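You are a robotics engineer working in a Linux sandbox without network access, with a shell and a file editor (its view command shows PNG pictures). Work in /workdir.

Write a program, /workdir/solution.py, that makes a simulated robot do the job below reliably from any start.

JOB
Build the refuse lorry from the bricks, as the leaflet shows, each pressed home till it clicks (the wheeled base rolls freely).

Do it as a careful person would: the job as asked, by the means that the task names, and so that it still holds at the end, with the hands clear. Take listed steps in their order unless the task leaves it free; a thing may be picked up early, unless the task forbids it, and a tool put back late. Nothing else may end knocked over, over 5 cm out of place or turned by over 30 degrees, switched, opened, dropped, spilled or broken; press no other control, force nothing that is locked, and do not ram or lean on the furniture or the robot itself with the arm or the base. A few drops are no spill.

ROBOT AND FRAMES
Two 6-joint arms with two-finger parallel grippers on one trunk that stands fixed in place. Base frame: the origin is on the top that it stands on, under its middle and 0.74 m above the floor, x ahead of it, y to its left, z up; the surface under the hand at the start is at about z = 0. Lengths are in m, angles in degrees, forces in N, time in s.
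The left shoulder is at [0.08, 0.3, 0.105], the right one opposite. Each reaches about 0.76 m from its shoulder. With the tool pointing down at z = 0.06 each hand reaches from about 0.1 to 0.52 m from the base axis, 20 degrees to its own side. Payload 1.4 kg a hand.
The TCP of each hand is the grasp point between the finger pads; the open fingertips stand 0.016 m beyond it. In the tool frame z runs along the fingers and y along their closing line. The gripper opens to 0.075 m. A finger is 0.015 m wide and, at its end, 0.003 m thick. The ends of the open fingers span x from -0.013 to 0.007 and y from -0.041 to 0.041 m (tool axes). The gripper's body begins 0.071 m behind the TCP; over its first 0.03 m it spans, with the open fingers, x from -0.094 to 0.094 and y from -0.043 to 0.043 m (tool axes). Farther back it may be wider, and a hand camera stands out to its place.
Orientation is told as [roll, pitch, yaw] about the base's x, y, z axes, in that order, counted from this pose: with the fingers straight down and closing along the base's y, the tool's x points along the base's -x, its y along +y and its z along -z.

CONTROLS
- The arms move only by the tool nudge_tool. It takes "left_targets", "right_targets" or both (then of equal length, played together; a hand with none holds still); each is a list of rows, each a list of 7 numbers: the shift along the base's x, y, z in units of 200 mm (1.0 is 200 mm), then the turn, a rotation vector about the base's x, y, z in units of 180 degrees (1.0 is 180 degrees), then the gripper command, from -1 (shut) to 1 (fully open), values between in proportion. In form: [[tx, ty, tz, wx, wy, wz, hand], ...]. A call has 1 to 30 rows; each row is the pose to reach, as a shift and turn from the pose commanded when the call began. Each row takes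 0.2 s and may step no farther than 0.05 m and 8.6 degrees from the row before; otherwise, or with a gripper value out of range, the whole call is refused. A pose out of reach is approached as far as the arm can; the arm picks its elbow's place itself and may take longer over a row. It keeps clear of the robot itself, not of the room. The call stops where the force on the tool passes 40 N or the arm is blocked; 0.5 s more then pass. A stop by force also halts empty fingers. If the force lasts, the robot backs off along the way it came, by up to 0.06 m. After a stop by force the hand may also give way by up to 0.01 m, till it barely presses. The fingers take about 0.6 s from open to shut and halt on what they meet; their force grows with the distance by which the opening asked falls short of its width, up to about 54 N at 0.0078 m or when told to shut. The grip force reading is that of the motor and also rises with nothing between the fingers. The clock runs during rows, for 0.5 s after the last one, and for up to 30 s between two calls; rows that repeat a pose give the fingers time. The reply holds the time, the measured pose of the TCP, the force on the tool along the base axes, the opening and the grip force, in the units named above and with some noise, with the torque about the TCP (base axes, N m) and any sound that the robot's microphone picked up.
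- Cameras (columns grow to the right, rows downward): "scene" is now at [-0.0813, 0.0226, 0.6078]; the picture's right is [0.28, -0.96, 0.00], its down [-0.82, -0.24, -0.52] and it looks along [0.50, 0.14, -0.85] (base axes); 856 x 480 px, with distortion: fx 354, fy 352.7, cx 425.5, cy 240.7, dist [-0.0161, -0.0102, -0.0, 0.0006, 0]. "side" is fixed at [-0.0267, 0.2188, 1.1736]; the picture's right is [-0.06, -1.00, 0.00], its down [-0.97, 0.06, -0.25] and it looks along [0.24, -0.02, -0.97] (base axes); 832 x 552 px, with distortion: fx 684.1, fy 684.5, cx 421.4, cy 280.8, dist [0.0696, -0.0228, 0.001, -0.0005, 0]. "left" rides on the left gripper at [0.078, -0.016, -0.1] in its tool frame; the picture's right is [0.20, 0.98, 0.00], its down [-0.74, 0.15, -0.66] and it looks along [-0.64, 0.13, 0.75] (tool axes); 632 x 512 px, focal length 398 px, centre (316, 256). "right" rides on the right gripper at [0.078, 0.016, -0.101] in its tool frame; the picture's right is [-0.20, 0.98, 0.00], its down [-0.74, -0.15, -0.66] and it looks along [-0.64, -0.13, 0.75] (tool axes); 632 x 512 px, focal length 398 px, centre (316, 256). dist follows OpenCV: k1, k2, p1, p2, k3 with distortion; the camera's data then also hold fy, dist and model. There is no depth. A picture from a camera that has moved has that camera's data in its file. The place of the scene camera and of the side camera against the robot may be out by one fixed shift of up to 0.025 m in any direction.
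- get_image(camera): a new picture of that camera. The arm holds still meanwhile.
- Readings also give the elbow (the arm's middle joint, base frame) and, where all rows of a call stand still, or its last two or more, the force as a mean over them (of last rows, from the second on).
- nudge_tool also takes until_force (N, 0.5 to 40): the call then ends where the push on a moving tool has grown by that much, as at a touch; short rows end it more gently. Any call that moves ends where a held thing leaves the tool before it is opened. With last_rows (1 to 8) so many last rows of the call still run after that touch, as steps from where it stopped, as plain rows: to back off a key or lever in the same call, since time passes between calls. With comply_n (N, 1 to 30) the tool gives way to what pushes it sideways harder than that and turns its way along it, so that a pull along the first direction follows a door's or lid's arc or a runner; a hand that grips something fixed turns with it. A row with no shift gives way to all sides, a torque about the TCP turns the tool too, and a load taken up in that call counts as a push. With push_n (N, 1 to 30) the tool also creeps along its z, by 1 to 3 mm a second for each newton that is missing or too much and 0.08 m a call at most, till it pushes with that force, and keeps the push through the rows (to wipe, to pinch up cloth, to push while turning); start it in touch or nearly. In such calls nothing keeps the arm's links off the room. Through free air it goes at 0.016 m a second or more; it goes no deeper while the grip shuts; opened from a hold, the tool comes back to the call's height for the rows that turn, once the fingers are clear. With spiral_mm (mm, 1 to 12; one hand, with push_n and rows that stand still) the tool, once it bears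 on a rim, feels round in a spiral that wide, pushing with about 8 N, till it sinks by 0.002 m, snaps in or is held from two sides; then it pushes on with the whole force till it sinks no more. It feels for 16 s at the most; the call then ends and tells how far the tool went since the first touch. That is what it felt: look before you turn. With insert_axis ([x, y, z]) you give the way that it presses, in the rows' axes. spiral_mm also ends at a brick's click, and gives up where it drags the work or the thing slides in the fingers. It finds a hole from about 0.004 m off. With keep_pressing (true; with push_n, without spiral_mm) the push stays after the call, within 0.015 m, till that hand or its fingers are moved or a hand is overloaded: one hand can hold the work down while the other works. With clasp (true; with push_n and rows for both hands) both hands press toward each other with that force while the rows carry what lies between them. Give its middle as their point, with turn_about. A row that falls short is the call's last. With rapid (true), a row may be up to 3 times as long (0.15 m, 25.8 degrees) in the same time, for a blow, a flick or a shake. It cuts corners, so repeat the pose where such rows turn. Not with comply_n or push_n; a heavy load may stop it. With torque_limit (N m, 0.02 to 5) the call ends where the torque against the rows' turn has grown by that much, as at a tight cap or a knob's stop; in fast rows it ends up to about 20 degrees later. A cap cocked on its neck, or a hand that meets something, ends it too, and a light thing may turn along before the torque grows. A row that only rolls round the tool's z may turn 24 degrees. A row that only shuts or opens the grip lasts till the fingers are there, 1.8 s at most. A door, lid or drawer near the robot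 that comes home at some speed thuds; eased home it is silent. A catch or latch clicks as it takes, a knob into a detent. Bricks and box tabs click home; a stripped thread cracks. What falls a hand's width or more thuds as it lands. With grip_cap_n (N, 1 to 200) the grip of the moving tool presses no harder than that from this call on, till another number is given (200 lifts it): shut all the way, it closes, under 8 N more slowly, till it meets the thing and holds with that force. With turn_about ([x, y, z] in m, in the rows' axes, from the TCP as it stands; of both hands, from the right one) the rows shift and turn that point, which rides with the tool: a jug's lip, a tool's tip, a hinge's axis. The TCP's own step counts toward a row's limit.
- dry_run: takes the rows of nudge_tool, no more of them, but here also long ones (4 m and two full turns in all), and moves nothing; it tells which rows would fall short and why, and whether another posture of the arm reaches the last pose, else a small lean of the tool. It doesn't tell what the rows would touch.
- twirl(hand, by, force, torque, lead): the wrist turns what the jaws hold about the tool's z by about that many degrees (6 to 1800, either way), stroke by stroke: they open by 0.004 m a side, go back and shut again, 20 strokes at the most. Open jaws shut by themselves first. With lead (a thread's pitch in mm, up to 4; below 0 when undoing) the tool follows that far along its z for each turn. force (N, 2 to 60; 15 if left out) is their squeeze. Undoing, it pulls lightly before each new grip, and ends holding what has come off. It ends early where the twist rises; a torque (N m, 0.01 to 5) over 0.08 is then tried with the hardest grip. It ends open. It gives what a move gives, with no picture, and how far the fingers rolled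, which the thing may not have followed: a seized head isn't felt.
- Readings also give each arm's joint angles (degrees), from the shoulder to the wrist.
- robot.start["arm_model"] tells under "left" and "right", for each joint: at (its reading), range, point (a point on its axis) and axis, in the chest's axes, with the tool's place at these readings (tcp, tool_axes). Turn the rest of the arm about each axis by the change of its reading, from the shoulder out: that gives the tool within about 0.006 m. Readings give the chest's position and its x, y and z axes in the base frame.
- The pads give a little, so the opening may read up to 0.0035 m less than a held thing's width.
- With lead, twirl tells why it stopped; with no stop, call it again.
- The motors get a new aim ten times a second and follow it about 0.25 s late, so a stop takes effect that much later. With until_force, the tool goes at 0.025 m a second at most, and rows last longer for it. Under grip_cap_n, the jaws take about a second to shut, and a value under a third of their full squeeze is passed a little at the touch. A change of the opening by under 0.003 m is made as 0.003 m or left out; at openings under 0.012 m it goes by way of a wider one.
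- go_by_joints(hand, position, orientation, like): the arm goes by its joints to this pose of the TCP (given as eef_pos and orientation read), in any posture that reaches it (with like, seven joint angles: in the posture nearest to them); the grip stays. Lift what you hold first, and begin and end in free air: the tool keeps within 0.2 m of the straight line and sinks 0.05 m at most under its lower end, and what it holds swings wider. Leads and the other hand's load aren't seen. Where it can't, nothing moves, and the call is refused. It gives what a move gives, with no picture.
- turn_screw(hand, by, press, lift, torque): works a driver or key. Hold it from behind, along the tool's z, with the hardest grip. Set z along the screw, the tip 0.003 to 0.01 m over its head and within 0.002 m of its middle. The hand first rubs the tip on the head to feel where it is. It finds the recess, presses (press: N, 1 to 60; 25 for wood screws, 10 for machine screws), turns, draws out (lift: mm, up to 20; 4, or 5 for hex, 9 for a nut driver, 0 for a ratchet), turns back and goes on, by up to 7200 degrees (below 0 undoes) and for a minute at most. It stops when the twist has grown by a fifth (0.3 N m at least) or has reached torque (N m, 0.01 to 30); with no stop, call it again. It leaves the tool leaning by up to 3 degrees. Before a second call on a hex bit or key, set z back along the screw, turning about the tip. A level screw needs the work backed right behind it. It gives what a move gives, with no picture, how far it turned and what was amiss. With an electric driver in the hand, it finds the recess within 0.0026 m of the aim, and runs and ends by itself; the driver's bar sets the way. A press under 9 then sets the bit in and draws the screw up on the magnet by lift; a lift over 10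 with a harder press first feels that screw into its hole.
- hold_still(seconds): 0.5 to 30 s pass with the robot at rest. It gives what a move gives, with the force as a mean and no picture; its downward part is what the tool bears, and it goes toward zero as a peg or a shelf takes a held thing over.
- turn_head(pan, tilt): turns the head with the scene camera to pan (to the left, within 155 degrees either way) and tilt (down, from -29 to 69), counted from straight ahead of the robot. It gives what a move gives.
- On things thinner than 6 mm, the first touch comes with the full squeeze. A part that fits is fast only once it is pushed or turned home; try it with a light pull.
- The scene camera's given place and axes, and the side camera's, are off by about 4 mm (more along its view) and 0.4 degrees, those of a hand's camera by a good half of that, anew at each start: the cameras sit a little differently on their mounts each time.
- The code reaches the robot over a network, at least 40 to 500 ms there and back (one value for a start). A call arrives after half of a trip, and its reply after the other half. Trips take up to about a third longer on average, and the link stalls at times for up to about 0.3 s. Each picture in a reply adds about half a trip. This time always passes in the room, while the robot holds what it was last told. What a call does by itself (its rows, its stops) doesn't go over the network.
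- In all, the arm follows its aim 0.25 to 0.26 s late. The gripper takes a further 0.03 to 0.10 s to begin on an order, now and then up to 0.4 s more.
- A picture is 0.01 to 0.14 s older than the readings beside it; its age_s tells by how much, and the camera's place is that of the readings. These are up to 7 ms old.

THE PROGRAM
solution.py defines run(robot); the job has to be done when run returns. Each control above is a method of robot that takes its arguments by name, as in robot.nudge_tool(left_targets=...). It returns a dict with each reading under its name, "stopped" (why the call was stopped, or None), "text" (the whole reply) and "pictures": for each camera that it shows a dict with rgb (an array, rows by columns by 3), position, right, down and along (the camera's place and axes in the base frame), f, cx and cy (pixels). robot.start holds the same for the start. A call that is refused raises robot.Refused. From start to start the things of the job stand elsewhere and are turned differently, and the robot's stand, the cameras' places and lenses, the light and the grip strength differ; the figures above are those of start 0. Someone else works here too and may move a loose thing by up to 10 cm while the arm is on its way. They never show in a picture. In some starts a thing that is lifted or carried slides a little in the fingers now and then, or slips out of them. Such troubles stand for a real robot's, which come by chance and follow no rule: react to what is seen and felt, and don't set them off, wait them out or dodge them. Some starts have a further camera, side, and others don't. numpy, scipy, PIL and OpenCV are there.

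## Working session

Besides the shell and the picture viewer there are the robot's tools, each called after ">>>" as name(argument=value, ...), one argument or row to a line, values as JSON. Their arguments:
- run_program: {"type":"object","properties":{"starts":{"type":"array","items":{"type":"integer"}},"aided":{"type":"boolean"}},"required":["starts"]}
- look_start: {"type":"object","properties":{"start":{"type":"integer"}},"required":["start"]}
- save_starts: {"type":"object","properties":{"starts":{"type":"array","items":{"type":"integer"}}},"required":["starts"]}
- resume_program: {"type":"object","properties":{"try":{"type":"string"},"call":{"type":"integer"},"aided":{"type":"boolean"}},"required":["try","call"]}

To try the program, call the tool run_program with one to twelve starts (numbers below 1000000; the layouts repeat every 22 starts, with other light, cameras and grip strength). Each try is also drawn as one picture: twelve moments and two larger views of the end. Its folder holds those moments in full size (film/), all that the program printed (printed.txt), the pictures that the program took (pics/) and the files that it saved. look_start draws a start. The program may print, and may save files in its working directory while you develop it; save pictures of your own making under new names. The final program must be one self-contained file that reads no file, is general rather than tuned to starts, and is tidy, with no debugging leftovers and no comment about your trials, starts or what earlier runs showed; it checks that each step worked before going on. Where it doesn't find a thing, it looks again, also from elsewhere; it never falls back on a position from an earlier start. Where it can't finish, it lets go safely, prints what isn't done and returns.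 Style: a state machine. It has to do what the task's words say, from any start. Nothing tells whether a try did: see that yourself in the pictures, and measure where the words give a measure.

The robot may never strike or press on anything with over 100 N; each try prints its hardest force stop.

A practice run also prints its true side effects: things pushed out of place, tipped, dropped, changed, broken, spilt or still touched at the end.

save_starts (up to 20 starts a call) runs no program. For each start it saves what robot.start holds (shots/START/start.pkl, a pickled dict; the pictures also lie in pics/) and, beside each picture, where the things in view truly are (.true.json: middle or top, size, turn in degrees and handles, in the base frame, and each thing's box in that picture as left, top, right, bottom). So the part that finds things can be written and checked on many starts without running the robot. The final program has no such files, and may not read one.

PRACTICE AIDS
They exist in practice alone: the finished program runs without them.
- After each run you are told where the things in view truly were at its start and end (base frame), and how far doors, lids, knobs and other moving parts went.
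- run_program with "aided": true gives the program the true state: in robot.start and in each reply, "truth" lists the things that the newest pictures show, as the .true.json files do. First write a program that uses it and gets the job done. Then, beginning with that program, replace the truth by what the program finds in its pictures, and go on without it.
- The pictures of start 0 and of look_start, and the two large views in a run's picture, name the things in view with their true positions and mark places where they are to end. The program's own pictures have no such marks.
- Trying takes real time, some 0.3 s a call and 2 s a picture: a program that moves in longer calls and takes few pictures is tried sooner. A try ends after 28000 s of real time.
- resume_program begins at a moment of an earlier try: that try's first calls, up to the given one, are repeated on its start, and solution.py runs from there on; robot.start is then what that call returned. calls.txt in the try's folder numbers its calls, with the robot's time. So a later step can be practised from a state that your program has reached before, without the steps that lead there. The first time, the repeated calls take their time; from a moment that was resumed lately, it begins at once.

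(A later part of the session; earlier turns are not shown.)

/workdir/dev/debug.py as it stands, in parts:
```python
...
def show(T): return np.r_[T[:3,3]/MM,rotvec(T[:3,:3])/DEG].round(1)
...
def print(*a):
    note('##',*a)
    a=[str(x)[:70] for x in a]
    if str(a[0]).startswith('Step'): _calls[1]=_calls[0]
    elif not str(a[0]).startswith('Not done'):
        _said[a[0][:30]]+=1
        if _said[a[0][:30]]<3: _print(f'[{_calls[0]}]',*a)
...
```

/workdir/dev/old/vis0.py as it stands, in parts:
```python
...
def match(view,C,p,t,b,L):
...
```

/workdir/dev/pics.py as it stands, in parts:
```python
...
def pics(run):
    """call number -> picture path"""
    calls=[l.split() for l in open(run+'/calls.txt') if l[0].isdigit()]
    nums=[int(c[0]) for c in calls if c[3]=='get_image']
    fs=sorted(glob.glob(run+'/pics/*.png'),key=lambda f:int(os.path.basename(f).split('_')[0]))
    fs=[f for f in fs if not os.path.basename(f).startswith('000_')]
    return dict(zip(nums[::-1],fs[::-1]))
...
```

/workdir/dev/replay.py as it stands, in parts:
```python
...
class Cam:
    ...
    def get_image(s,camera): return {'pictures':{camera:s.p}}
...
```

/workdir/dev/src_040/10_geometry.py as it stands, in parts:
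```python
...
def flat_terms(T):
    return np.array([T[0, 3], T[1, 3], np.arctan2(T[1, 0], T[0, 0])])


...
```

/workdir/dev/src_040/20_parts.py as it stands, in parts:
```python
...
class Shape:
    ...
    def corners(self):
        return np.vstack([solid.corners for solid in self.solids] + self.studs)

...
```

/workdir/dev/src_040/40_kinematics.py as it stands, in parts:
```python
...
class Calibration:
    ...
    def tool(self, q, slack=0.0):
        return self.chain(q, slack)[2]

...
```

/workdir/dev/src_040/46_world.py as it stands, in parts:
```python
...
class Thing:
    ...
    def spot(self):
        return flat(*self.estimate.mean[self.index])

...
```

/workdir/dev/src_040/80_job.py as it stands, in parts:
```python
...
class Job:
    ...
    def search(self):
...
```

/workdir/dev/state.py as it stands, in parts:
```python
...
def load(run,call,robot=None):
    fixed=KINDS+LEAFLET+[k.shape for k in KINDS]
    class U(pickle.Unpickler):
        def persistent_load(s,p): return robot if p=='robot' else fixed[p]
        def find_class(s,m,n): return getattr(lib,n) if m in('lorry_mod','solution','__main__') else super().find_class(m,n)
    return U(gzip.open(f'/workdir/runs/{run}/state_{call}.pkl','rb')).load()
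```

>>> resume_program(
  try="040_start53",
  call=490,
)

```text
start 53: the program ran to its end; ended at 993 s after 3 calls; force stops 0; side effects: lorry is still touched; picture: runs/041_start53/film.png
truly, at the start (base frame, m): dark grey wheeled base middle [0.329, 0.262, 0.018], turned 81.0 degrees; green two-by-four brick middle [0.318, 0.416, 0.012], turned -102.0 degrees; green two-by-four brick middle [0.42, -0.027, 0.012], turned -99.0 degrees; black two-by-four building plate middle [0.47, -0.139, 0.005], turned -14.0 degrees; black two-by-four building plate middle [0.12, -0.053, 0.005], turned 154.0 degrees; orange two-by-four brick middle [0.42, 0.158, 0.012], turned -5.0 degrees; white two-by-four building plate middle [0.218, 0.646, 0.005], turned -152.0 degrees; white two-by-four building plate middle [0.445, 0.546, 0.005], turned -179.0 degrees; green two-by-four brick middle [0.369, 0.681, 0.012], turned 104.0 degrees; green two-by-four brick middle [0.24, 0.519, 0.012], turned -40.0 degrees; green two-by-four sloped brick middle [0.265, -0.027, 0.012], turned -60.0 degrees; green two-by-four brick middle [0.413, 0.091, 0.012], turned 43.0 degrees; orange one-by-four brick middle [0.425, 0.469, 0.012], turned -150.0 degrees; orange one-by-four brick middle [0.232, 0.286, 0.012], turned 129.0 degrees; white one-by-four window frame middle [0.213, 0.362, 0.021], turned -43.0 degrees; grey two-by-four building tile middle [0.45, 0.345, 0.003], turned -138.0 degrees
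truly, at the end (base frame, m): dark grey wheeled base middle [0.344, 0.209, 0.018], turned 72.0 degrees; green two-by-four brick middle [0.359, 0.204, 0.044], turned -108.0 degrees; green two-by-four brick middle [0.42, -0.027, 0.012], turned -99.0 degrees; black two-by-four building plate middle [0.358, 0.255, 0.037], turned 162.0 degrees; black two-by-four building plate middle [0.058, -0.129, 0.005], turned -85.0 degrees; orange two-by-four brick middle [0.251, 0.063, 0.012], turned 39.0 degrees; white two-by-four building plate middle [0.218, 0.646, 0.005], turned -152.0 degrees; white two-by-four building plate middle [0.445, 0.546, 0.005], turned -179.0 degrees; green two-by-four brick middle [0.369, 0.681, 0.012], turned 104.0 degrees; green two-by-four brick middle [0.24, 0.519, 0.012], turned -40.0 degrees; green two-by-four sloped brick middle [0.265, -0.027, 0.012], turned -60.0 degrees; green two-by-four brick middle [0.328, 0.214, 0.044], turned 72.0 degrees; orange one-by-four brick middle [0.425, 0.469, 0.012], turned -150.0 degrees; orange one-by-four brick middle [0.232, 0.286, 0.012], turned 129.0 degrees; white one-by-four window frame middle [0.213, 0.362, 0.021], turned -43.0 degrees; grey two-by-four building tile middle [0.45, 0.345, 0.003], turned -138.0 degrees
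['heard: click'] [-1.7, 0.3, 33.1]
[] [-1.1, 0.6, 32.8]
[] [-1.1, 0.4, 33.0]
```

```bash
cd /workdir; grep -v 'flick' runs/040_start63/notes.txt | awk -F'[][]' '$2>=695 && $2<=760' | cut -c1-170 | head -48; python3 dev/pics.py runs/040_start63 700 745 1 5 0.55
```

```text
[699] > descend 45
[701] poised [-1.5 -2.  -1.9  0.3 -0.2  0.2]
[703] trimmed [-0.1  1.  -2.5  0.3 -0.1  0.2]
[704] down [ 1.2  1.3 -0.2 -0.1  0.3  0.3] [ 0.5 -0.3  0.8]
[704] > grip 46
[707] held 0.0627 0.71 [-1.2 -0.6  0.3  0.1  0.1  0.5]
[707] > bring 46
[710]   over [ 0.41  0.24  0.03 -0.3   0.65 -0.02] (0.8, 0.44, 0.7, 0.96)
[710] > lower 46
[712] > align 46
[713]   align [-1.95  3.26  0.11] h 3.5 [-0.2 -0.3] (0.72, 0.55, 0.69, 0.67)
[715]   align [-0.44  0.17  0.12] h 4.1 [0.4 0.5] (0.7, 0.58, 0.66, 0.66)
[717]   align [-0.41  0.2   0.11] h 4.0 [0.4 0.5] (0.71, 0.58, 0.66, 0.66)
[719]   align [0.14 0.22 0.13] h 4.0 [0.6 0.5] (0.7, 0.58, 0.67, 0.67)
[719] > press 46
[721]   at [ 0.5  0.2  4.2 -0.2  1.  -0.2] (0.71, 0.59, 0.7, 0.64)
[722]   lean 25 13 [-0.7 -0.2 25.6] [ 0.15 -0.93  0.81 -0.54 -0.22  0.01]
[723]   lean 32 13 [0.2 0.8 4.9] [ 0.05  4.99  6.03 -4.32 -5.94 -0.09]
[724]   lean 43 13 [-0.3  1.9 14.6] [-0.02  5.1   6.07 -4.55 -6.17  0.15]
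[725]   at [ 12.2 -28.5 -58.   -9.1  -2.6  -1. ] (0.09, 0.32, 0.0, 0.0)
[726]   rock 1 13 [ 0.03  4.78  6.48 -4.98 -6.26  0.08]
[727]   rock -1.2 13 [ 0.11  5.57  5.48 -3.87 -6.43  0.07]
[728]   rock 0 13 [ 0.13  5.51  5.52 -3.98 -6.49  0.04]
[730]   at [  9.2 -28.6 -52.7  -9.8  -2.2  -1.1] (0.09, 0.41, 0.0, 0.0)
[730] > release 46
[732] > inspect 46
[734]   inspect 0.09 (0.11, 0.13, 0.13) 176 True
[734] ## stands proud
[734] ## Step 7: the window frame is home.
[734] > decide 47
[734] > tamp 47
[736] ## tamp: the lorry is not where it was 0.10882514856048742
[736] > recover 47
[736] > search 47
[738] > decide 48
[738] > tamp 48
[742]   tamp [ 47. -24. 116.] [ 0.1 -0.5 -5.2  0.3 -0.2  0.2] (0.69, 0.53) 1
[744]   lean 24 13 [-0.3 -0.6 23. ] [ 0.12 -0.11  0.21  0.02  0.12 -0.  ]
[745]   lean 33 13 [-0.2 -0.1 30.4] [ 0.13  0.17  0.48 -0.13 -0.05 -0.11]
[745]   tamped [ 0.4 -1.6  8.3  2.9 -0.4  0.2] 1
[747] > decide 48
[747] > tamp 48
[752]   tamp [ 43.  24. 116.] [-0.3  0.  -5.4 -0.1  0.1  0.2] (0.63, 0.48) 1
[754]   lean 24 13 [-0.4 -0.6 23.5] [ 0.14 -0.53  0.51 -0.18 -0.11 -0.06]
[755]   lean 32 13 [-1.4 -1.3 30. ] [ 0.08 -0.02  0.61 -0.27 -0.23  0.02]
[756]   lean 34 13 [-2.4 -0.5 31.5] [ 0.14  0.09  0.53 -0.17 -0.31 -0.05]
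[756]   tamped [-0.6 -1.1  9.5  2.3 -0.5  0.1] 1
[758] > decide 49
```

View /workdir/dev/t.png

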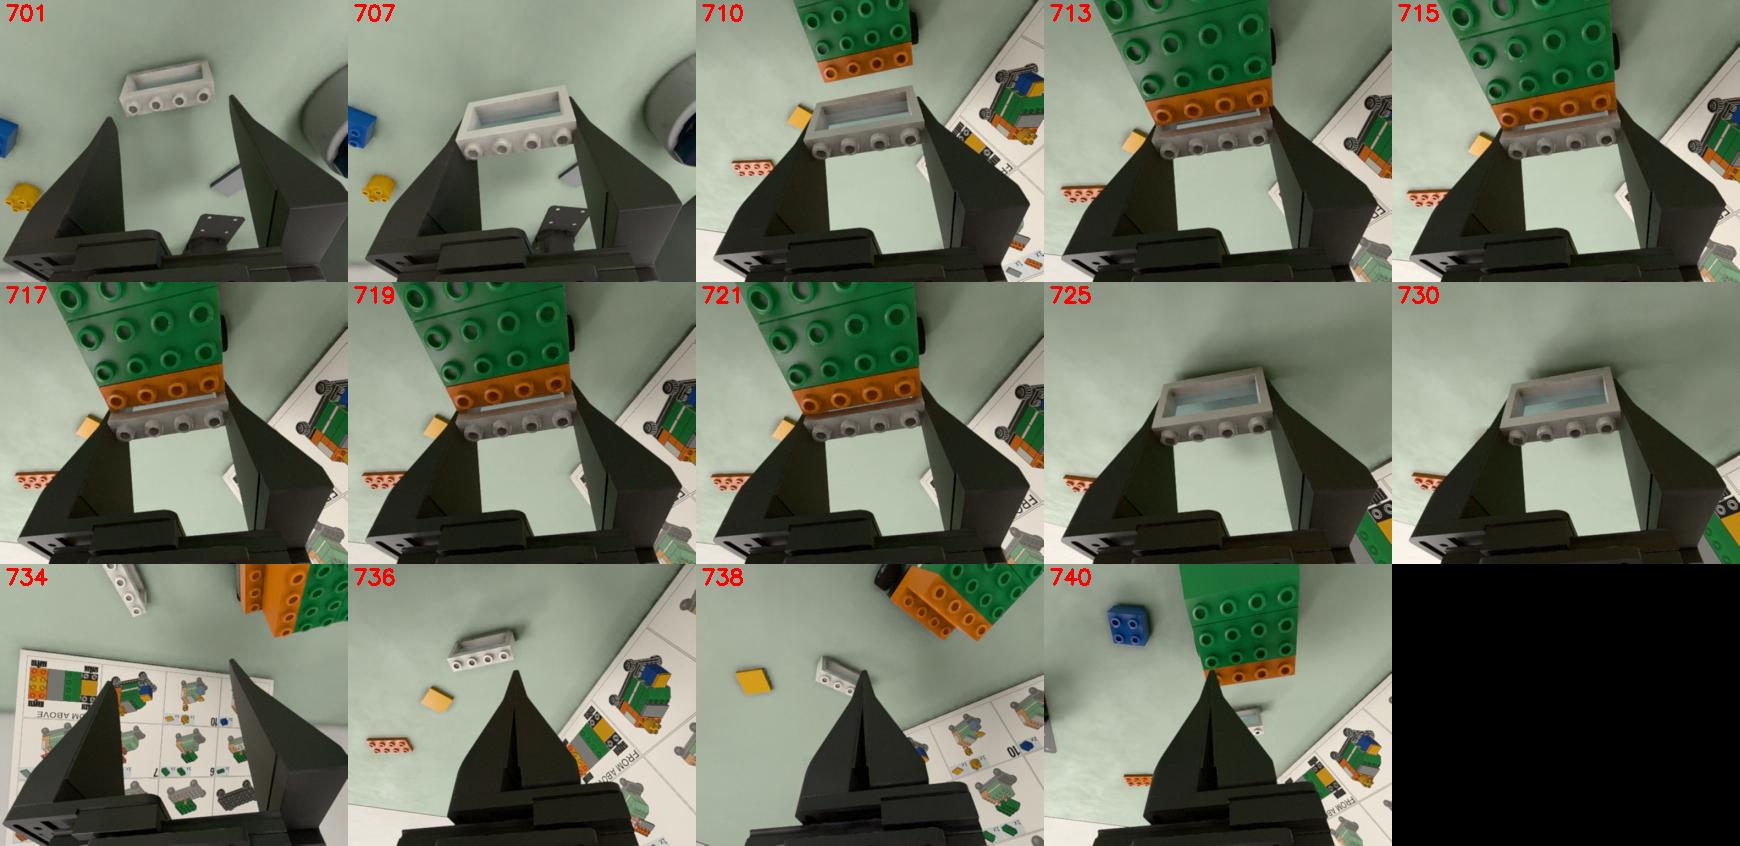

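```bash
cd /workdir; cat > dev/presses.py <<'EOF'
import sys,re,glob,numpy as np,collections
rows=[]
for r in sorted(sum([glob.glob(f'runs/{a}_start*') for a in sys.argv[1:]],[])):
    k=0;cur=None
    for l in open(r+'/notes.txt'):
        m=re.match(r'\[(\d+)\] > (\w+)',l)
        if m:
            if cur: cur['next']=m[2];rows.append(cur);cur=None
            if m[2]=='press': cur=dict(run=r[5:],call=int(m[1]),k=k,at=[],lean=[],click=None)
        if '## Step' in l: k+=1
        if cur:
            if '  at ' in l: cur['at'].append([float(x) for x in re.search(r'at \[(.*?)\]',l)[1].split()]+[float(re.search(r'\((.*?),',l)[1])])
            if ' lean ' in l: cur['lean'].append([float(x) for x in re.findall(r'\[([^\[\]]*)\]',l)[1].split()+re.findall(r'\[([^\[\]]*)\]',l)[2].split()])
            if 'heard: click' in l and cur['click'] is None: cur['click']=len(cur['lean'])
if __name__=='__main__':
    np.set_printoptions(precision=1,suppress=True,linewidth=220)
    for k in range(20):
        R=[r for r in rows if r['k']==k]
        print(k,'ok',np.sort([r['at'][0][2] for r in R if r['next']=='release']),'miss',[(r['at'][0][:3]) for r in R if r['next']!='release'],'lean#',dict(collections.Counter(r['click'] for r in R if r['next']=='release')))
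EOF
python3 dev/presses.py 039 040
```

```text
0 ok [3.1 3.2 3.2 3.2 3.2 3.2 3.3 3.3 3.3 3.3 3.4 3.4 3.4 3.4 3.5 3.5] miss [] lean# {1: 12, 0: 4}
1 ok [2.8 2.9 3.  3.  3.  3.1 3.1 3.1 3.2 3.2 3.2 3.2 3.2 3.2 3.3 3.3] miss [] lean# {0: 5, 1: 9, 2: 2}
2 ok [2.  2.3 2.3 2.4 2.6 2.6 2.6 2.6 2.7 2.7 2.7 2.7 2.8 2.9 2.9 3.1] miss [] lean# {2: 1, 0: 3, 1: 8, 3: 2, None: 2}
3 ok [2.5 2.5 2.6 2.7 2.8 2.8 2.8 2.8 2.9 2.9 2.9 2.9 3.  3.  3.  3.1] miss [] lean# {3: 5, 1: 6, 0: 3, 2: 2}
4 ok [2.9 2.9 3.  3.1 3.1 3.1 3.1 3.1 3.1 3.2 3.2 3.3 3.3 3.3 3.5 3.6] miss [] lean# {0: 9, 3: 4, 2: 2, 1: 1}
5 ok [3.1 3.2 3.3 3.3 3.3 3.3 3.4 3.4 3.4 3.4 3.5 3.5 3.5 3.5 3.7 3.7] miss [] lean# {1: 6, 3: 4, 2: 3, 0: 2, None: 1}
6 ok [3.  3.1 3.2 3.2 3.2 3.3 3.3 3.3 3.3 3.3 3.4 3.4 3.5 3.5 3.5 3.6] miss [] lean# {1: 8, 3: 2, 2: 2, 0: 4}
7 ok [3.  3.1 3.2 3.2 3.2 3.2 3.2 3.3 3.3 3.4 3.4 3.4 3.4 3.4 3.4 3.5] miss [] lean# {1: 5, 2: 4, 3: 5, 4: 1, 0: 1}
8 ok [2.9 3.  3.  3.1 3.1 3.1 3.2 3.2 3.2 3.2 3.2 3.2 3.3 3.3 3.4] miss [] lean# {1: 5, 2: 2, 0: 4, 3: 4}
9 ok [2.7 2.7 2.9 2.9 2.9 2.9 3.  3.  3.  3.1 3.2 3.6 3.6 3.7 3.9] miss [] lean# {3: 9, None: 2, 4: 1, 2: 1, 1: 2}
10 ok [3.2 3.2 3.3 3.3 3.3 3.4 3.4 3.4 3.4 3.4 3.4 3.5 3.5 3.5 3.5] miss [] lean# {1: 7, None: 1, 2: 2, 3: 5}
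11 ok [2.3 2.3 2.4 2.5 2.5 2.6 2.6 2.6 2.7 2.7 2.8 2.9 2.9 2.9 2.9] miss [] lean# {3: 4, 1: 4, 2: 1, 0: 6}
12 ok [2.2 2.6 2.6 2.6 2.6 2.6 2.7 2.7 2.7 2.7 2.8 2.9 2.9 2.9 3. ] miss [] lean# {1: 5, 2: 2, 3: 3, 0: 5}
13 ok [2.4 2.5 2.7 2.8 3.  3.1 3.1 3.2 3.2 3.2 3.4 3.7 3.7 4.2] miss [[0.3, -0.1, 4.2], [0.7, -1.1, 5.2]] lean# {1: 5, 2: 1, 3: 2, 0: 4, 4: 1, None: 1}
14 ok [3.  3.3 3.4 3.6 3.7 3.8 3.8 3.9 3.9 4.  4.  4.1 4.1 4.2] miss [[0.1, 0.0, 6.4], [0.3, -0.8, 5.5], [0.1, 0.5, 5.8]] lean# {3: 7, 2: 1, None: 2, 0: 2, 1: 2}
15 ok [2.7 2.8 3.  3.1 3.1 3.1 3.2 3.2 3.2 3.3 3.3 3.4 3.4 4.1] miss [] lean# {1: 6, 2: 1, 3: 3, None: 2, 4: 2}
16 ok [1.1 1.7 1.7 1.9 1.9 2.  2.1 2.1 2.1 2.1 2.2 2.3 2.5 2.5] miss [[-0.3, -0.5, 2.2], [-0.4, -1.5, 2.0]] lean# {None: 1, 1: 3, 0: 9, 3: 1}
17 ok [1.8 1.9 2.  2.  2.  2.1 2.1 2.2 2.2 2.2 2.2 2.3 2.3 2.3] miss [] lean# {0: 9, 2: 2, 1: 2, 3: 1}
18 ok [0.9 1.6 1.9 2.  2.1 2.3 2.4 2.4 2.5 2.5 2.5 2.7 3.  3.1] miss [[-1.8, -0.2, 3.0], [-0.7, -1.2, 3.1], [-2.0, -0.1, 2.6], [-1.9, -0.9, 2.2], [-3.6, 0.5, 2.1]] lean# {0: 9, 1: 4, 2: 1}
19 ok [2.4 2.5 2.5 2.6 2.7 2.8 3.  3.  3.  3.1 3.1 3.2 3.6] miss [] lean# {0: 5, 1: 4, None: 2, 3: 2}
```

```bash
cd /workdir; grep -v 'flick' runs/040_start60/notes.txt | awk -F'[][]' '$2>=568 && $2<=650' | cut -c1-260 | grep -v '> decide' | head -60; python3 dev/pics.py runs/040_start60 570 650 1 6 0.5
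```

```text
[569]   align [-0.06 -0.16  0.05] h 3.5 [-0.2 -0.4] (0.8, 0.42, 0.71, 0.37)
[569] > press 35
[571]   at [ 0.4  0.3  2.9 -1.  -0.1 -0. ] (0.78, 0.42, 0.8, 0.15)
[572]   lean 25 11 [-1.5 -0.7 22.7] [-0.02 -0.44  0.9  -0.97 -0.37  0.01]
[573]    nudge_tool ['heard: click']
[573]   lean 35 12 [-1.7 -0.7 29.6] [-0.11 -0.38  1.95 -1.91 -0.52  0.1 ]
[574]   lean 39 12 [-0.8 -0.2 33.6] [-0.18 -0.29  1.94 -1.9  -0.55  0.08]
[575] > release 35
[577] > inspect 35
[579]   inspect 0.84 (0.88, 0.43, 0.42) 166 True
[579] ## Step 7: the orange 1x4 brick is home.
[579] > reach 36 left orange 1x4 brick [ 0.62  0.65 95.11] tilt 44 w 0.0 to [ 0.61  0.58 95.11]
[581] > drag 36
[581] ## drag: a pose is out of reach
[581] > recover 36
[584] > reach 36 left orange 1x4 brick [ 0.62  0.65 94.91] tilt 57 w 0.0 to [ 0.61  0.57 94.91]
[586] > drag 36
[587] touch [-0.6  1.2 -4.7 -0.   0.5  0. ] [0.9 0.1 1. ]
[588] dragged [ 5.4  5.   3.4 -1.   0.5  0.3] [3.2 3.5 2.7]
[590] off by 0.007672697152427613
[590] > reach 36 left orange 1x4 brick [ 0.61  0.58 95.98] tilt 40 w 0.064 to [  0.33   0.48 124.19]
[592] > descend 36
[594] poised [11.7 -5.6  8.8  0.8  1.6 -0.3]
[596] trimmed [13.1  0.4  9.3 -0.4  1.6 -0. ]
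[597] down [10.3  1.   3.6 -0.4  1.8 -0.2] [ 0.2 -0.4  1.9]
[597] > grip 36
[600] held 0.0626 0.75 [-0.3 -4.6 10.5 -1.2  0.2 -0.5]
[600] > put_down 36
[603] put [-0.6  0.8  1.4 -0.1 -0.   0. ] [0.2 0.1 3.1]
[606] > reach 37 left orange 1x4 brick [  0.33   0.48 124.48] tilt 0 w 0.064 to None
[608] > descend 37
[610] poised [ 1.4 -2.3 -1.9  0.2  0.3  0.2]
[611] trimmed [ 1.8  0.7 -2.  -0.6  0.4  0.3]
[612] down [ 1.2  1.4 -0.8 -0.5  0.   0.1] [-0.5  0.   1. ]
[612] > grip 37
[615] held 0.0626 0.81 [-0.3 -1.  -1.9  0.4  0.4  0.1]
[615] > bring 37
[618]   over [ 0.21 -0.54  0.03 -0.45  0.35  0.46] (0.88, 0.46, 0.83, 0.86)
[618] > lower 37
[620] > align 37
[621]   align [ 0.42  1.69 -0.12] h 4.0 [ 0.1 -0.6] (0.82, 0.37, 0.82, 0.65)
[623]   align [-0.27  0.2  -0.1 ] h 4.4 [ 0.1 -0.2] (0.84, 0.35, 0.82, 0.65)
[625]   align [ 0.    0.17 -0.1 ] h 4.3 [ 0.1 -0.2] (0.85, 0.37, 0.81, 0.65)
[625] > press 37
[627]   at [ 0.3  0.2  2.9 -1.   0.2  0.1] (0.84, 0.35, 0.85, 0.65)
[628]   lean 25 12 [-0.8 -0.2 22.2] [-0.12 -0.79  1.34 -1.48 -0.38 -0.01]
[629]    nudge_tool ['heard: click']
[629]   lean 36 13 [-0.3  0.2 30.3] [-0.08 -0.22  1.81 -1.75 -0.61 -0.02]
[630]   lean 38 13 [ 0.6 -1.  33.2] [-0.07 -0.25  1.93 -1.84 -0.61  0.06]
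[631] > release 38
[633] > inspect 38
[635]   inspect 0.84 (0.91, 0.44, 0.38) 166 True
[635] ## Step 7: the orange 1x4 brick is home.
[635] > reach 38 left window frame [ 0.11  0.4  77.33] tilt 32 w 0.016 to [  0.21   0.58 -26.97]
[638] > descend 38
[640] poised [ 4.2 -1.2  1.4 -0.2  0.8  0. ]
[640] trimmed [ 4.2 -1.2  1.4 -0.2  0.8  0. ]
[641] down [ 2.4 -0.2  0.4 -0.4  0.8  0.2] [-1.4  0.4  1.1]
[641] > grip 38
[643] !! nudge_tool ['t: 990.8', "left joints allow a turn about the tool's z of: [130.0, -120.0]", 'stops so far: 1, the hardest at 46 N', 'stopped in row 5 (left hand): the force on the tool passed its limit at 46 N (the readings are from after the stop); th
```

View /workdir/dev/t.png

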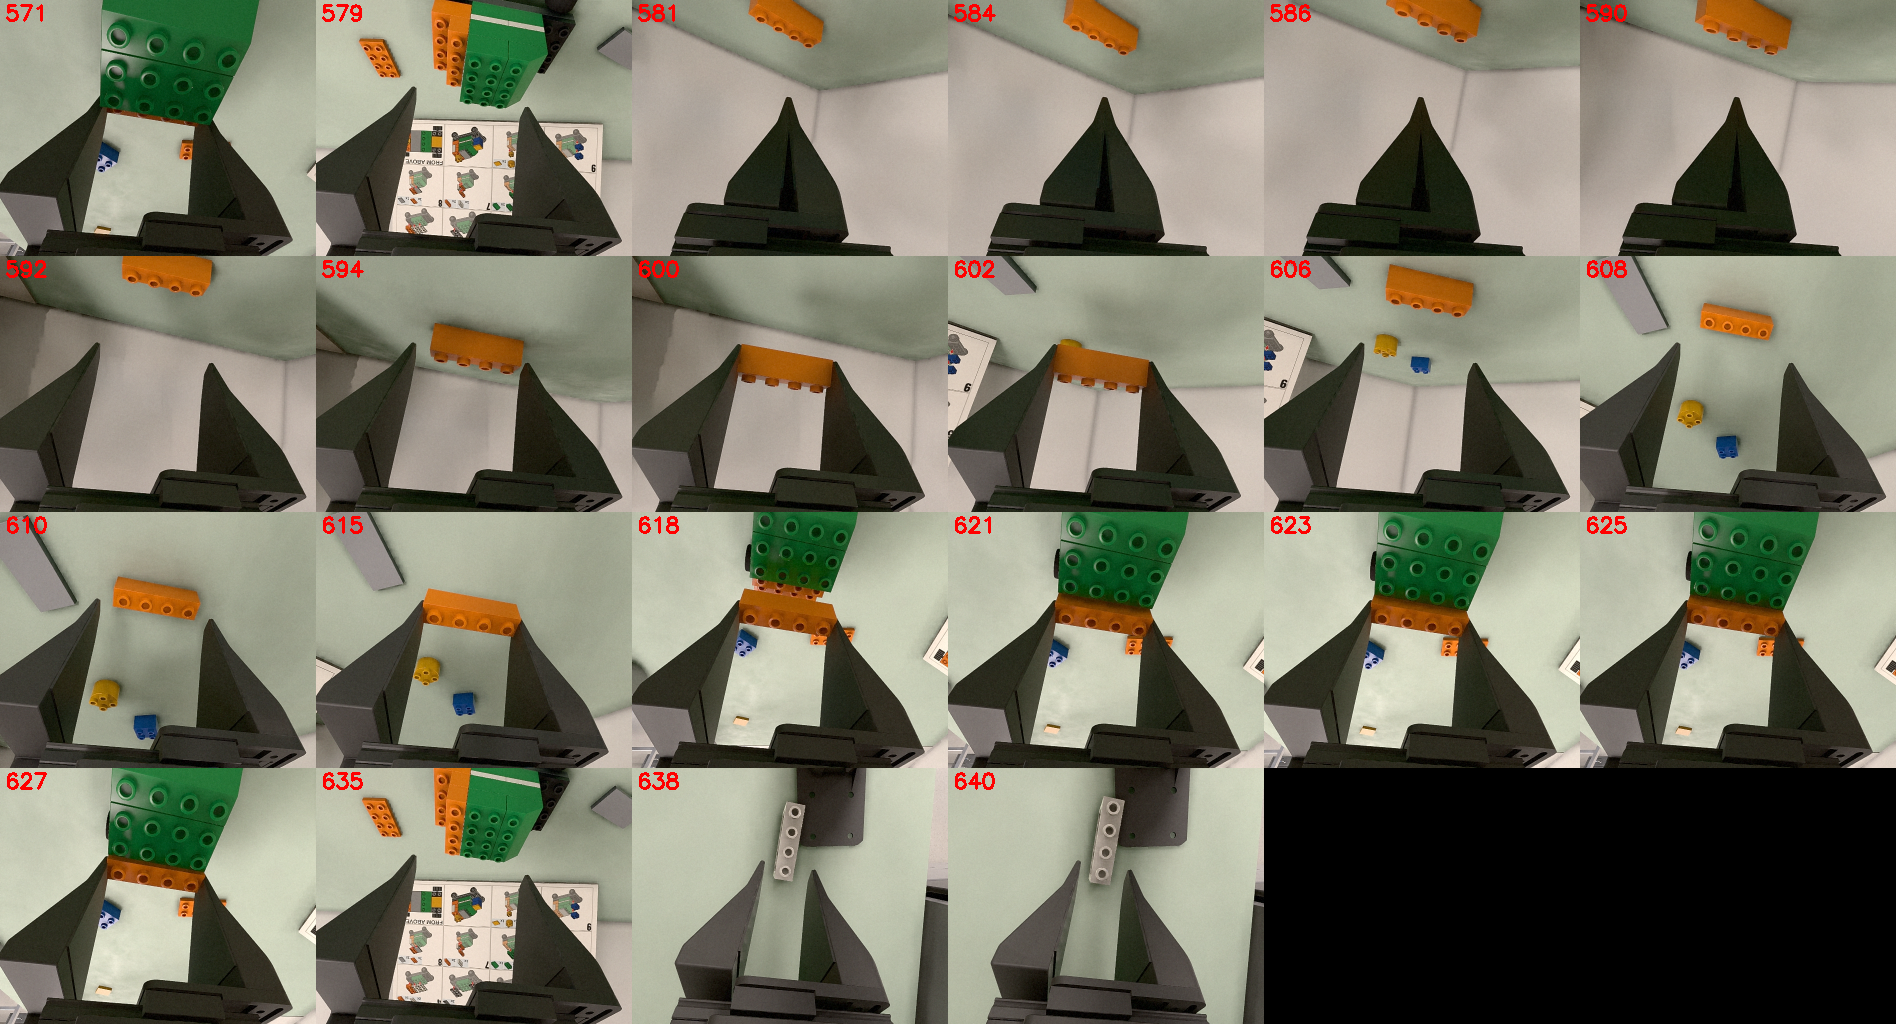

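```bash
cd /workdir; awk -F'[][]' '$2>=641 && $2<=652' runs/040_start60/notes.txt | cut -c1-400; sed -n 640,650p runs/040_start60/calls.txt; cat > /tmp/a.py <<'EOF'
import sys;sys.path.insert(0,'dev');from state import *
for c in (643,645,647,649):
    name,j=load('040_start60',c);a=j.arms[0]
    print(c,a.q/DEG,show(a.tool()),a.gap,a.force,a.load is not None,a.grip)
t=j.errand.thing;print(flat_terms(t.spot()),show(t.spot()@j.errand.grasp.tool),j.world.room.plates[0].corners[[0,-1]])
EOF
python3 /tmp/a.py; ls runs/040_start60/film
```

```text
[641] down [ 2.4 -0.2  0.4 -0.4  0.8  0.2] [-1.4  0.4  1.1]
[641] > grip 38
[643] !! nudge_tool ['t: 990.8', "left joints allow a turn about the tool's z of: [130.0, -120.0]", 'stops so far: 1, the hardest at 46 N', 'stopped in row 5 (left hand): the force on the tool passed its limit at 46 N (the readings are from after the stop); the commanded pose is now the measured one']
[643] ## grip: the left arm fell short: stopped in row 5 (left hand): the force on the tool passed its limit at 46 N (the readings are from after the stop); the commanded pose is now the measured one
[643] > recover 38
[645] !! nudge_tool ['t: 993.2', "left joints allow a turn about the tool's z of: [130.0, -120.0]", 'stops so far: 2, the hardest at 50 N', 'stopped in row 6 (left hand): the force on the tool passed its limit at 50 N (the readings are from after the stop); the commanded pose is now the measured one']
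[645] ## recover: the left arm fell short: stopped in row 6 (left hand): the force on the tool passed its limit at 50 N (the readings are from after the stop); the commanded pose is now the measured one
[645] > recover 38
[647] !! nudge_tool ['t: 995.5', "left joints allow a turn about the tool's z of: [0.0, -110.0]", 'stops so far: 3, the hardest at 50 N', 'stopped in row 5 (left hand): the force on the tool passed its limit at 50 N (the readings are from after the stop); the commanded pose is now the measured one']
[647] ## recover: the left arm fell short: stopped in row 5 (left hand): the force on the tool passed its limit at 50 N (the readings are from after the stop); the commanded pose is now the measured one
[647] > recover 38
[649] !! nudge_tool ['t: 997.9', "left joints allow a turn about the tool's z of: [0.0, -100.0]", 'stops so far: 4, the hardest at 50 N', 'stopped in row 6 (left hand): the force on the tool passed its limit at 50 N (the readings are from after the stop); the commanded pose is now the measured one']
[649] ## recover: the left arm fell short: stopped in row 6 (left hand): the force on the tool passed its limit at 50 N (the readings are from after the stop); the commanded pose is now the measured one
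[649] > recover 38
[652] !! nudge_tool ['t: 1000.6', "left joints allow a turn about the tool's z of: [130.0, -90.0]", 'stops so far: 5, the hardest at 50 N', 'stopped in row 5 (left hand): the force on the tool passed its limit at 47 N (the readings are from after the stop); the commanded pose is now the measured one']
[652] ## recover: the left arm fell short: stopped in row 5 (left hand): the force on the tool passed its limit at 47 N (the readings are from after the stop); the commanded pose is now the measured one
[652] > recover 38
640 985.3 s get_image
641 987.6 s nudge_tool
642 989.1 s nudge_tool
643 990.8 s nudge_tool
644 991.5 s go_by_joints
645 993.2 s nudge_tool
646 994.0 s go_by_joints
647 995.5 s nudge_tool
648 996.3 s go_by_joints
649 997.9 s nudge_tool
650 999.1 s nudge_tool
643 [ 71.84  17.31  33.01 -19.09   1.82   5.45] [ 115.3  430.7   26.9   95.1 -118.7   27.2] 0.0148 [-1.8 -0.7 -2.7] True -1.0
645 [ 71.92   6.2   38.95 -24.96   1.95   5.62] [ 114.9  430.8   27.8  101.6 -126.5   19.7] 0.0148 [-1.2 -3.3  0.3] True -1.0
647 [ 71.59  -5.05  44.85 -30.14   2.44   6.92] [ 115.1  430.4   29.   108.2 -132.9   11. ] 0.0144 [-0.6 -3.2  0.4] True -1.0
649 [ 71.59 -16.6   50.62 -34.65   2.81   7.62] [ 114.5  430.4   30.2 -114.3  138.8   -2.3] 0.0148 [ 0.7 -2.6  0.4] True -1.0
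[0.11 0.4  1.36] [ 116.4  432.2   26.3   96.1 -118.8   27.6] [[0.02 0.2  0.  ]
 [0.1  0.4  0.01]]
00_0s.png
01_30s.png
02_79s.png
03_132s.png
04_193s.png
05_271s.png
06_343s.png
07_475s.png
08_660s.png
09_817s.png
10_959s.png
11_1067s.png
```

```bash
cd /workdir; cat > solution.py <<'EOF'
import numpy as np, cv2
def run(robot):
    def go(rows):
        r=robot.nudge_tool(left_targets=rows)
        print(r['left_eef_pos'],r['left_orientation'],r['left_contact_force'],r['left_finger_gap'],r['stopped'])
        robot.get_image(camera='left')
    print(robot.start['left_eef_pos'])
    go([[0.006*k/0.2/3,0,0,0,0,0,-1] for k in (1,2,3,4,5,6,6,6)])
    go([[0.006*k/0.2/3,0,0,0,0,0,-1] for k in (1,2,3,4,5,6,6,6)])
    go([[0,0,0.005*k/0.2,0,0,0,-1] for k in (1,2,3,4,5,6,6,6)])
    robot.turn_head(pan=70,tilt=55)
    robot.get_image(camera='scene')
EOF
```

```text
(no output)
```

>>> resume_program(
  try="040_start60",
  call=642,
)

```text
start 60: the program ran to its end; ended at 997 s after 8 calls; force stops 0; side effects: lorry is still touched; picture: runs/042_start60/film.png
truly, at the start (base frame, m): dark grey wheeled base middle [0.338, 0.242, 0.018], turned -127.0 degrees; green two-by-four brick middle [0.465, 0.439, 0.012], turned -139.0 degrees; green two-by-four brick middle [0.355, -0.225, 0.012], turned 5.0 degrees; black two-by-four building plate middle [0.36, 0.015, 0.005], turned 35.0 degrees; black two-by-four building plate middle [0.114, 0.105, 0.005], turned 103.0 degrees; orange two-by-four brick middle [0.495, -0.179, 0.012], turned -116.0 degrees; white two-by-four building plate middle [0.474, 0.29, 0.005], turned -158.0 degrees; white two-by-four building plate middle [0.262, 0.447, 0.005], turned -74.0 degrees; green two-by-four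 brick middle [0.341, 0.618, 0.012], turned -176.0 degrees; green two-by-four brick middle [0.208, 0.759, 0.012], turned 148.0 degrees; green two-by-four sloped brick middle [0.06, -0.084, 0.012], turned 118.0 degrees; green two-by-four brick middle [0.193, -0.039, 0.012], turned 171.0 degrees; orange one-by-four brick middle [0.618, 0.654, 0.012], turned 95.0 degrees; orange one-by-four brick middle [0.217, 0.567, 0.012], turned -40.0 degrees; white one-by-four window frame middle [0.108, 0.399, 0.021], turned 78.0 degrees; grey two-by-four building tile middle [0.376, 0.405, 0.003], turned 60.0 degrees
truly, at the end (base frame, m): dark grey wheeled base middle [0.335, 0.25, 0.018], turned -102.0 degrees; green two-by-four brick middle [0.32, 0.253, 0.044], turned 78.0 degrees; green two-by-four brick middle [0.351, 0.246, 0.069], turned 78.0 degrees; black two-by-four building plate middle [0.346, 0.297, 0.037], turned 168.0 degrees; black two-by-four building plate middle [0.325, 0.203, 0.037], turned 168.0 degrees; orange two-by-four brick middle [0.325, 0.203, 0.05], turned -12.0 degrees; white two-by-four building plate middle [0.332, 0.234, 0.057], turned 168.0 degrees; white two-by-four building plate middle [0.339, 0.265, 0.057], turned -12.0 degrees; green two-by-four brick middle [0.351, 0.246, 0.044], turned 78.0 degrees; green two-by-four brick middle [0.332, 0.234, 0.089], turned 168.0 degrees; green two-by-four sloped brick middle [0.339, 0.265, 0.089], turned 78.0 degrees; green two-by-four brick middle [0.32, 0.253, 0.069], turned -102.0 degrees; orange one-by-four brick middle [0.327, 0.211, 0.088], turned -12.0 degrees; orange one-by-four brick middle [0.327, 0.211, 0.069], turned 168.0 degrees; white one-by-four window frame middle [0.109, 0.399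, 0.021], turned 78.0 degrees; grey two-by-four building tile middle [0.376, 0.405, 0.003], turned 60.0 degrees
[0.1021, 0.4326, 0.0236]
[0.1034, 0.4321, 0.0235] [5.6, 31.0, 77.6] [-8.1, -1.7, -0.3] 0.0148 None
[0.1047, 0.4319, 0.0235] [6.9, 31.4, 75.9] [-14.1, -2.6, -0.4] 0.0151 None
[0.1051, 0.4316, 0.0253] [7.1, 31.4, 75.6] [-17.8, -11.1, -21.0] 0.0151 None
```

```bash
cd /workdir; ls runs/042_start60/pics runs/042_start60; python3 - <<'EOF'
import cv2,glob,numpy as np
f=sorted(glob.glob('runs/042_start60/pics/*scene.png'))[-1];a=cv2.imread(f)
b=cv2.imread(glob.glob('runs/040_start60/pics/*640_left.png')[0])[30:260,230:460]
c=cv2.imread(glob.glob('runs/034_start38/pics/*022_left.png')[0])[150:290,490:630]
cv2.imwrite('dev/t.png',np.hstack([cv2.resize(a,None,fx=600/480,fy=600/480),cv2.resize(b,(600,600),interpolation=cv2.INTER_CUBIC),cv2.resize(c,(600,600),interpolation=cv2.INTER_CUBIC)]))
EOF
```

```text
runs/042_start60:
calls.txt
film
film.png
pics
printed.txt
solution.py

runs/042_start60/pics:
696_left.json
696_left.png
698_left.json
698_left.png
700_left.json
700_left.png
702_scene.json
702_scene.pngTraceback (most recent call last):
  File "<stdin>", line 3, in <module>
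IndexError: list index out of range
```

View /workdir/dev/t.png

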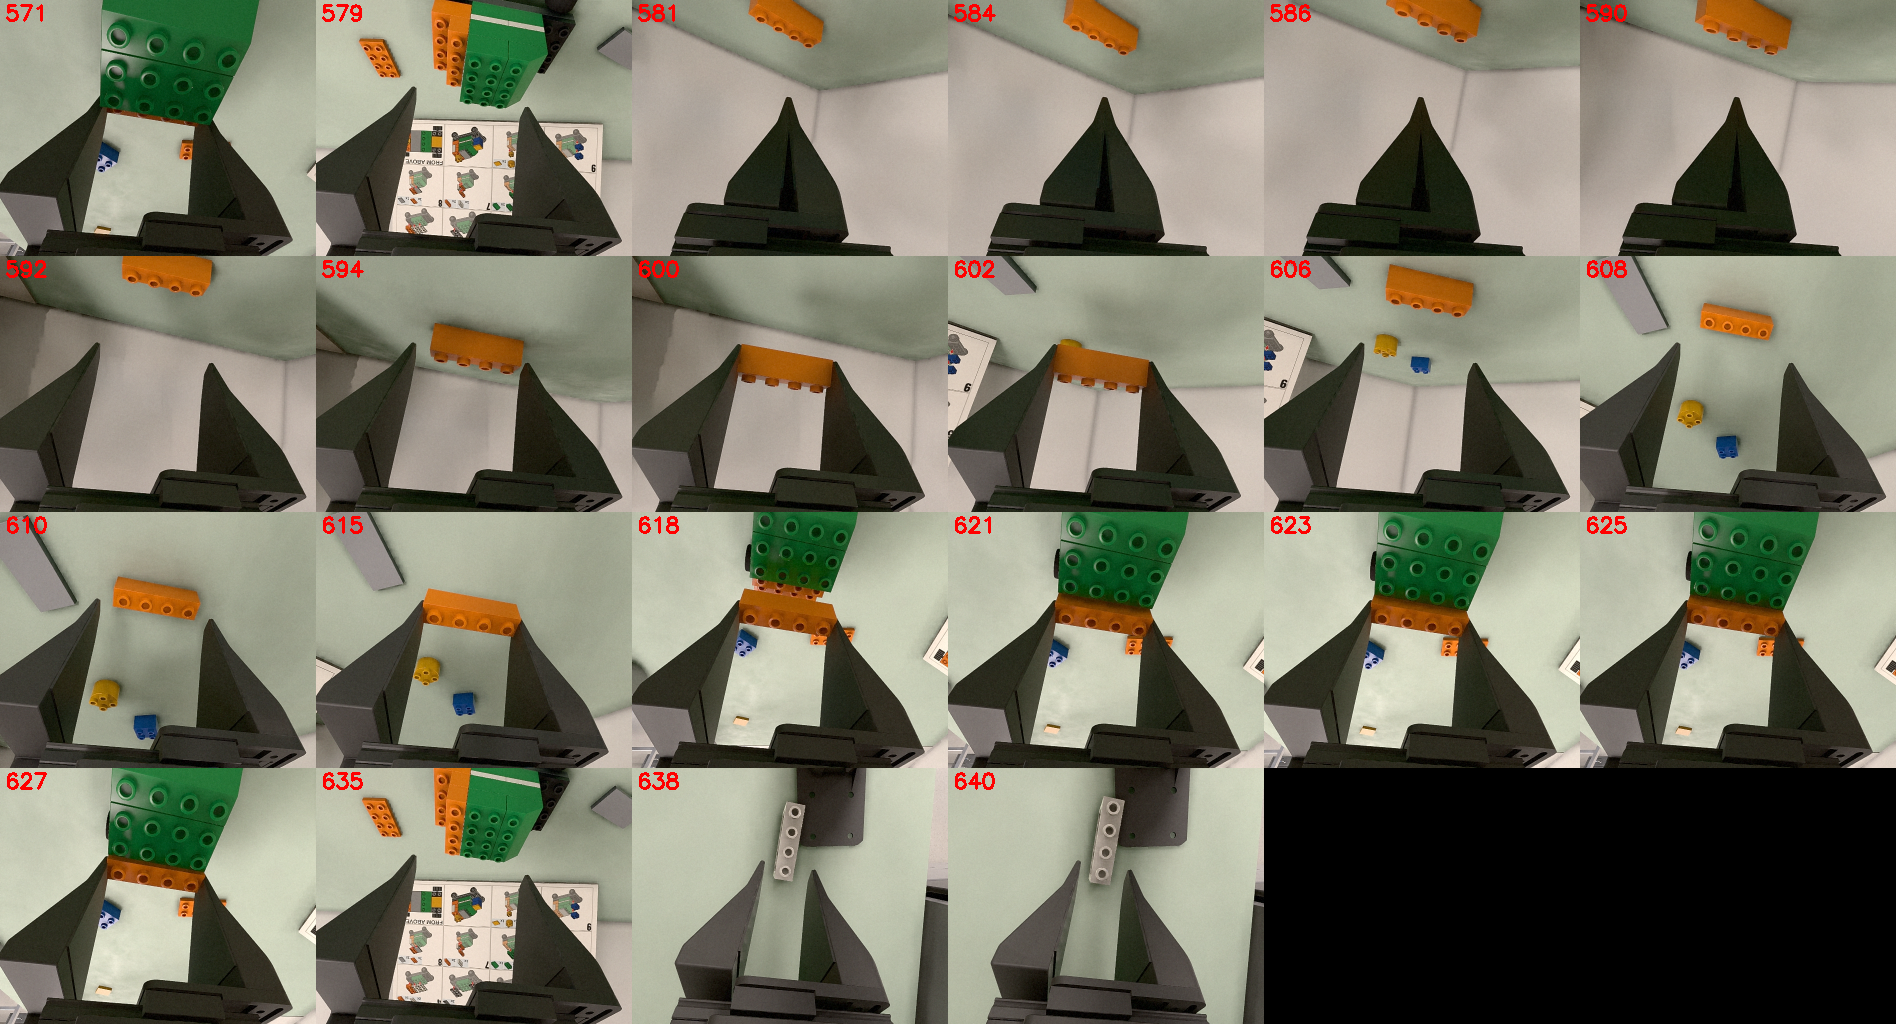

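```bash
cd /workdir; python3 - <<'EOF'
import sys;sys.path.insert(0,'dev')
from pics import *
a=cv2.imread('runs/042_start60/pics/702_scene.png')
b=cv2.imread(pics('runs/040_start60')[640])[30:260,230:460]
c=cv2.imread(pics('runs/034_start38')[22])[150:290,490:630]
cv2.imwrite('dev/t.png',np.hstack([cv2.resize(a,None,fx=450/480,fy=450/480),cv2.resize(b,(450,450),interpolation=cv2.INTER_CUBIC),cv2.resize(c,(450,450),interpolation=cv2.INTER_CUBIC)]))
EOF
```

```text
(no output)
```

View /workdir/dev/t.png

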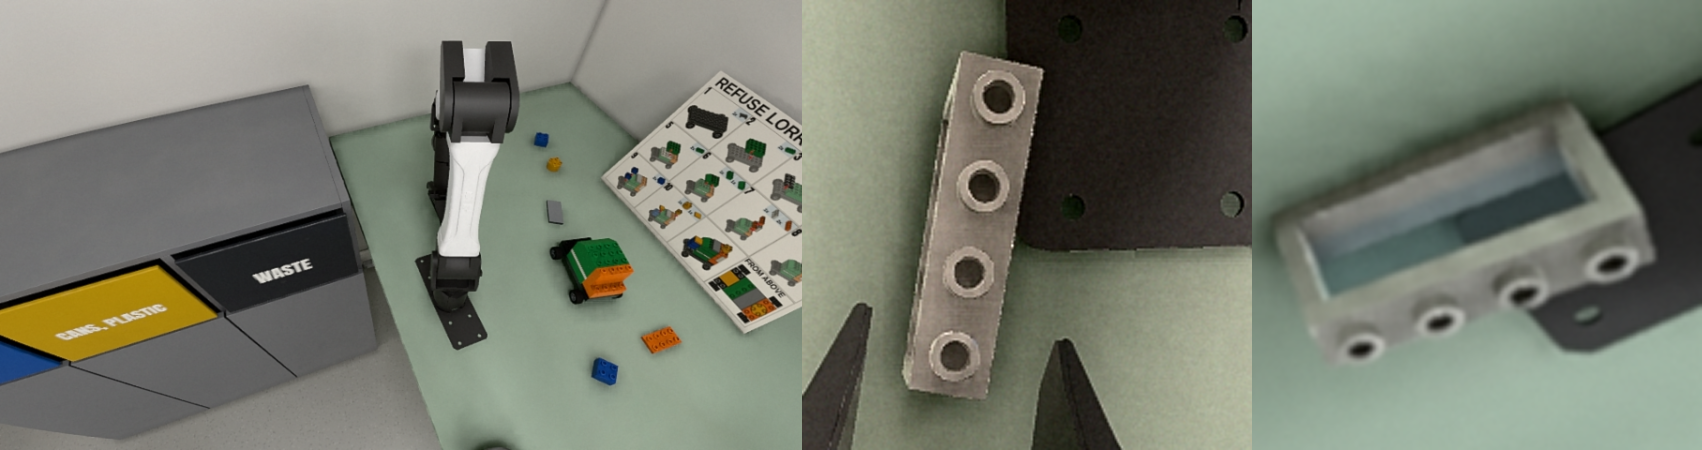

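```bash
cd /workdir; cat > solution.py <<'EOF'
import numpy as np, cv2
def run(robot):
    p0=np.array(robot.start['left_eef_pos'])
    def go(d,w=(0,0,0),n=8):
        d=np.array(d)/1000/0.2;w=np.array(w)/180
        rows=[[*(d*min(k/n,1)),*(w*min(k/n,1)),-1] for k in range(1,n+4)]
        r=robot.nudge_tool(left_targets=[[float(x) for x in row] for row in rows])
        print((1000*(r['left_eef_pos']-p0)).round(1),r['left_orientation'],r['left_contact_force'],r['left_finger_gap'],bool(r['stopped']))
        return r
    for d in ((4,20,0),(-20,0,0),(30,0,0)):
        print(d);tot=np.zeros(3)
        for k in range(5):
            r=go(d)
            tot+=d
            if r['stopped']: tot=1000*(r['left_eef_pos']-p0);break
            if np.linalg.norm(r['left_eef_pos']-p0)>0.025: return
        go(-tot)
EOF
```

```text
(no output)
```

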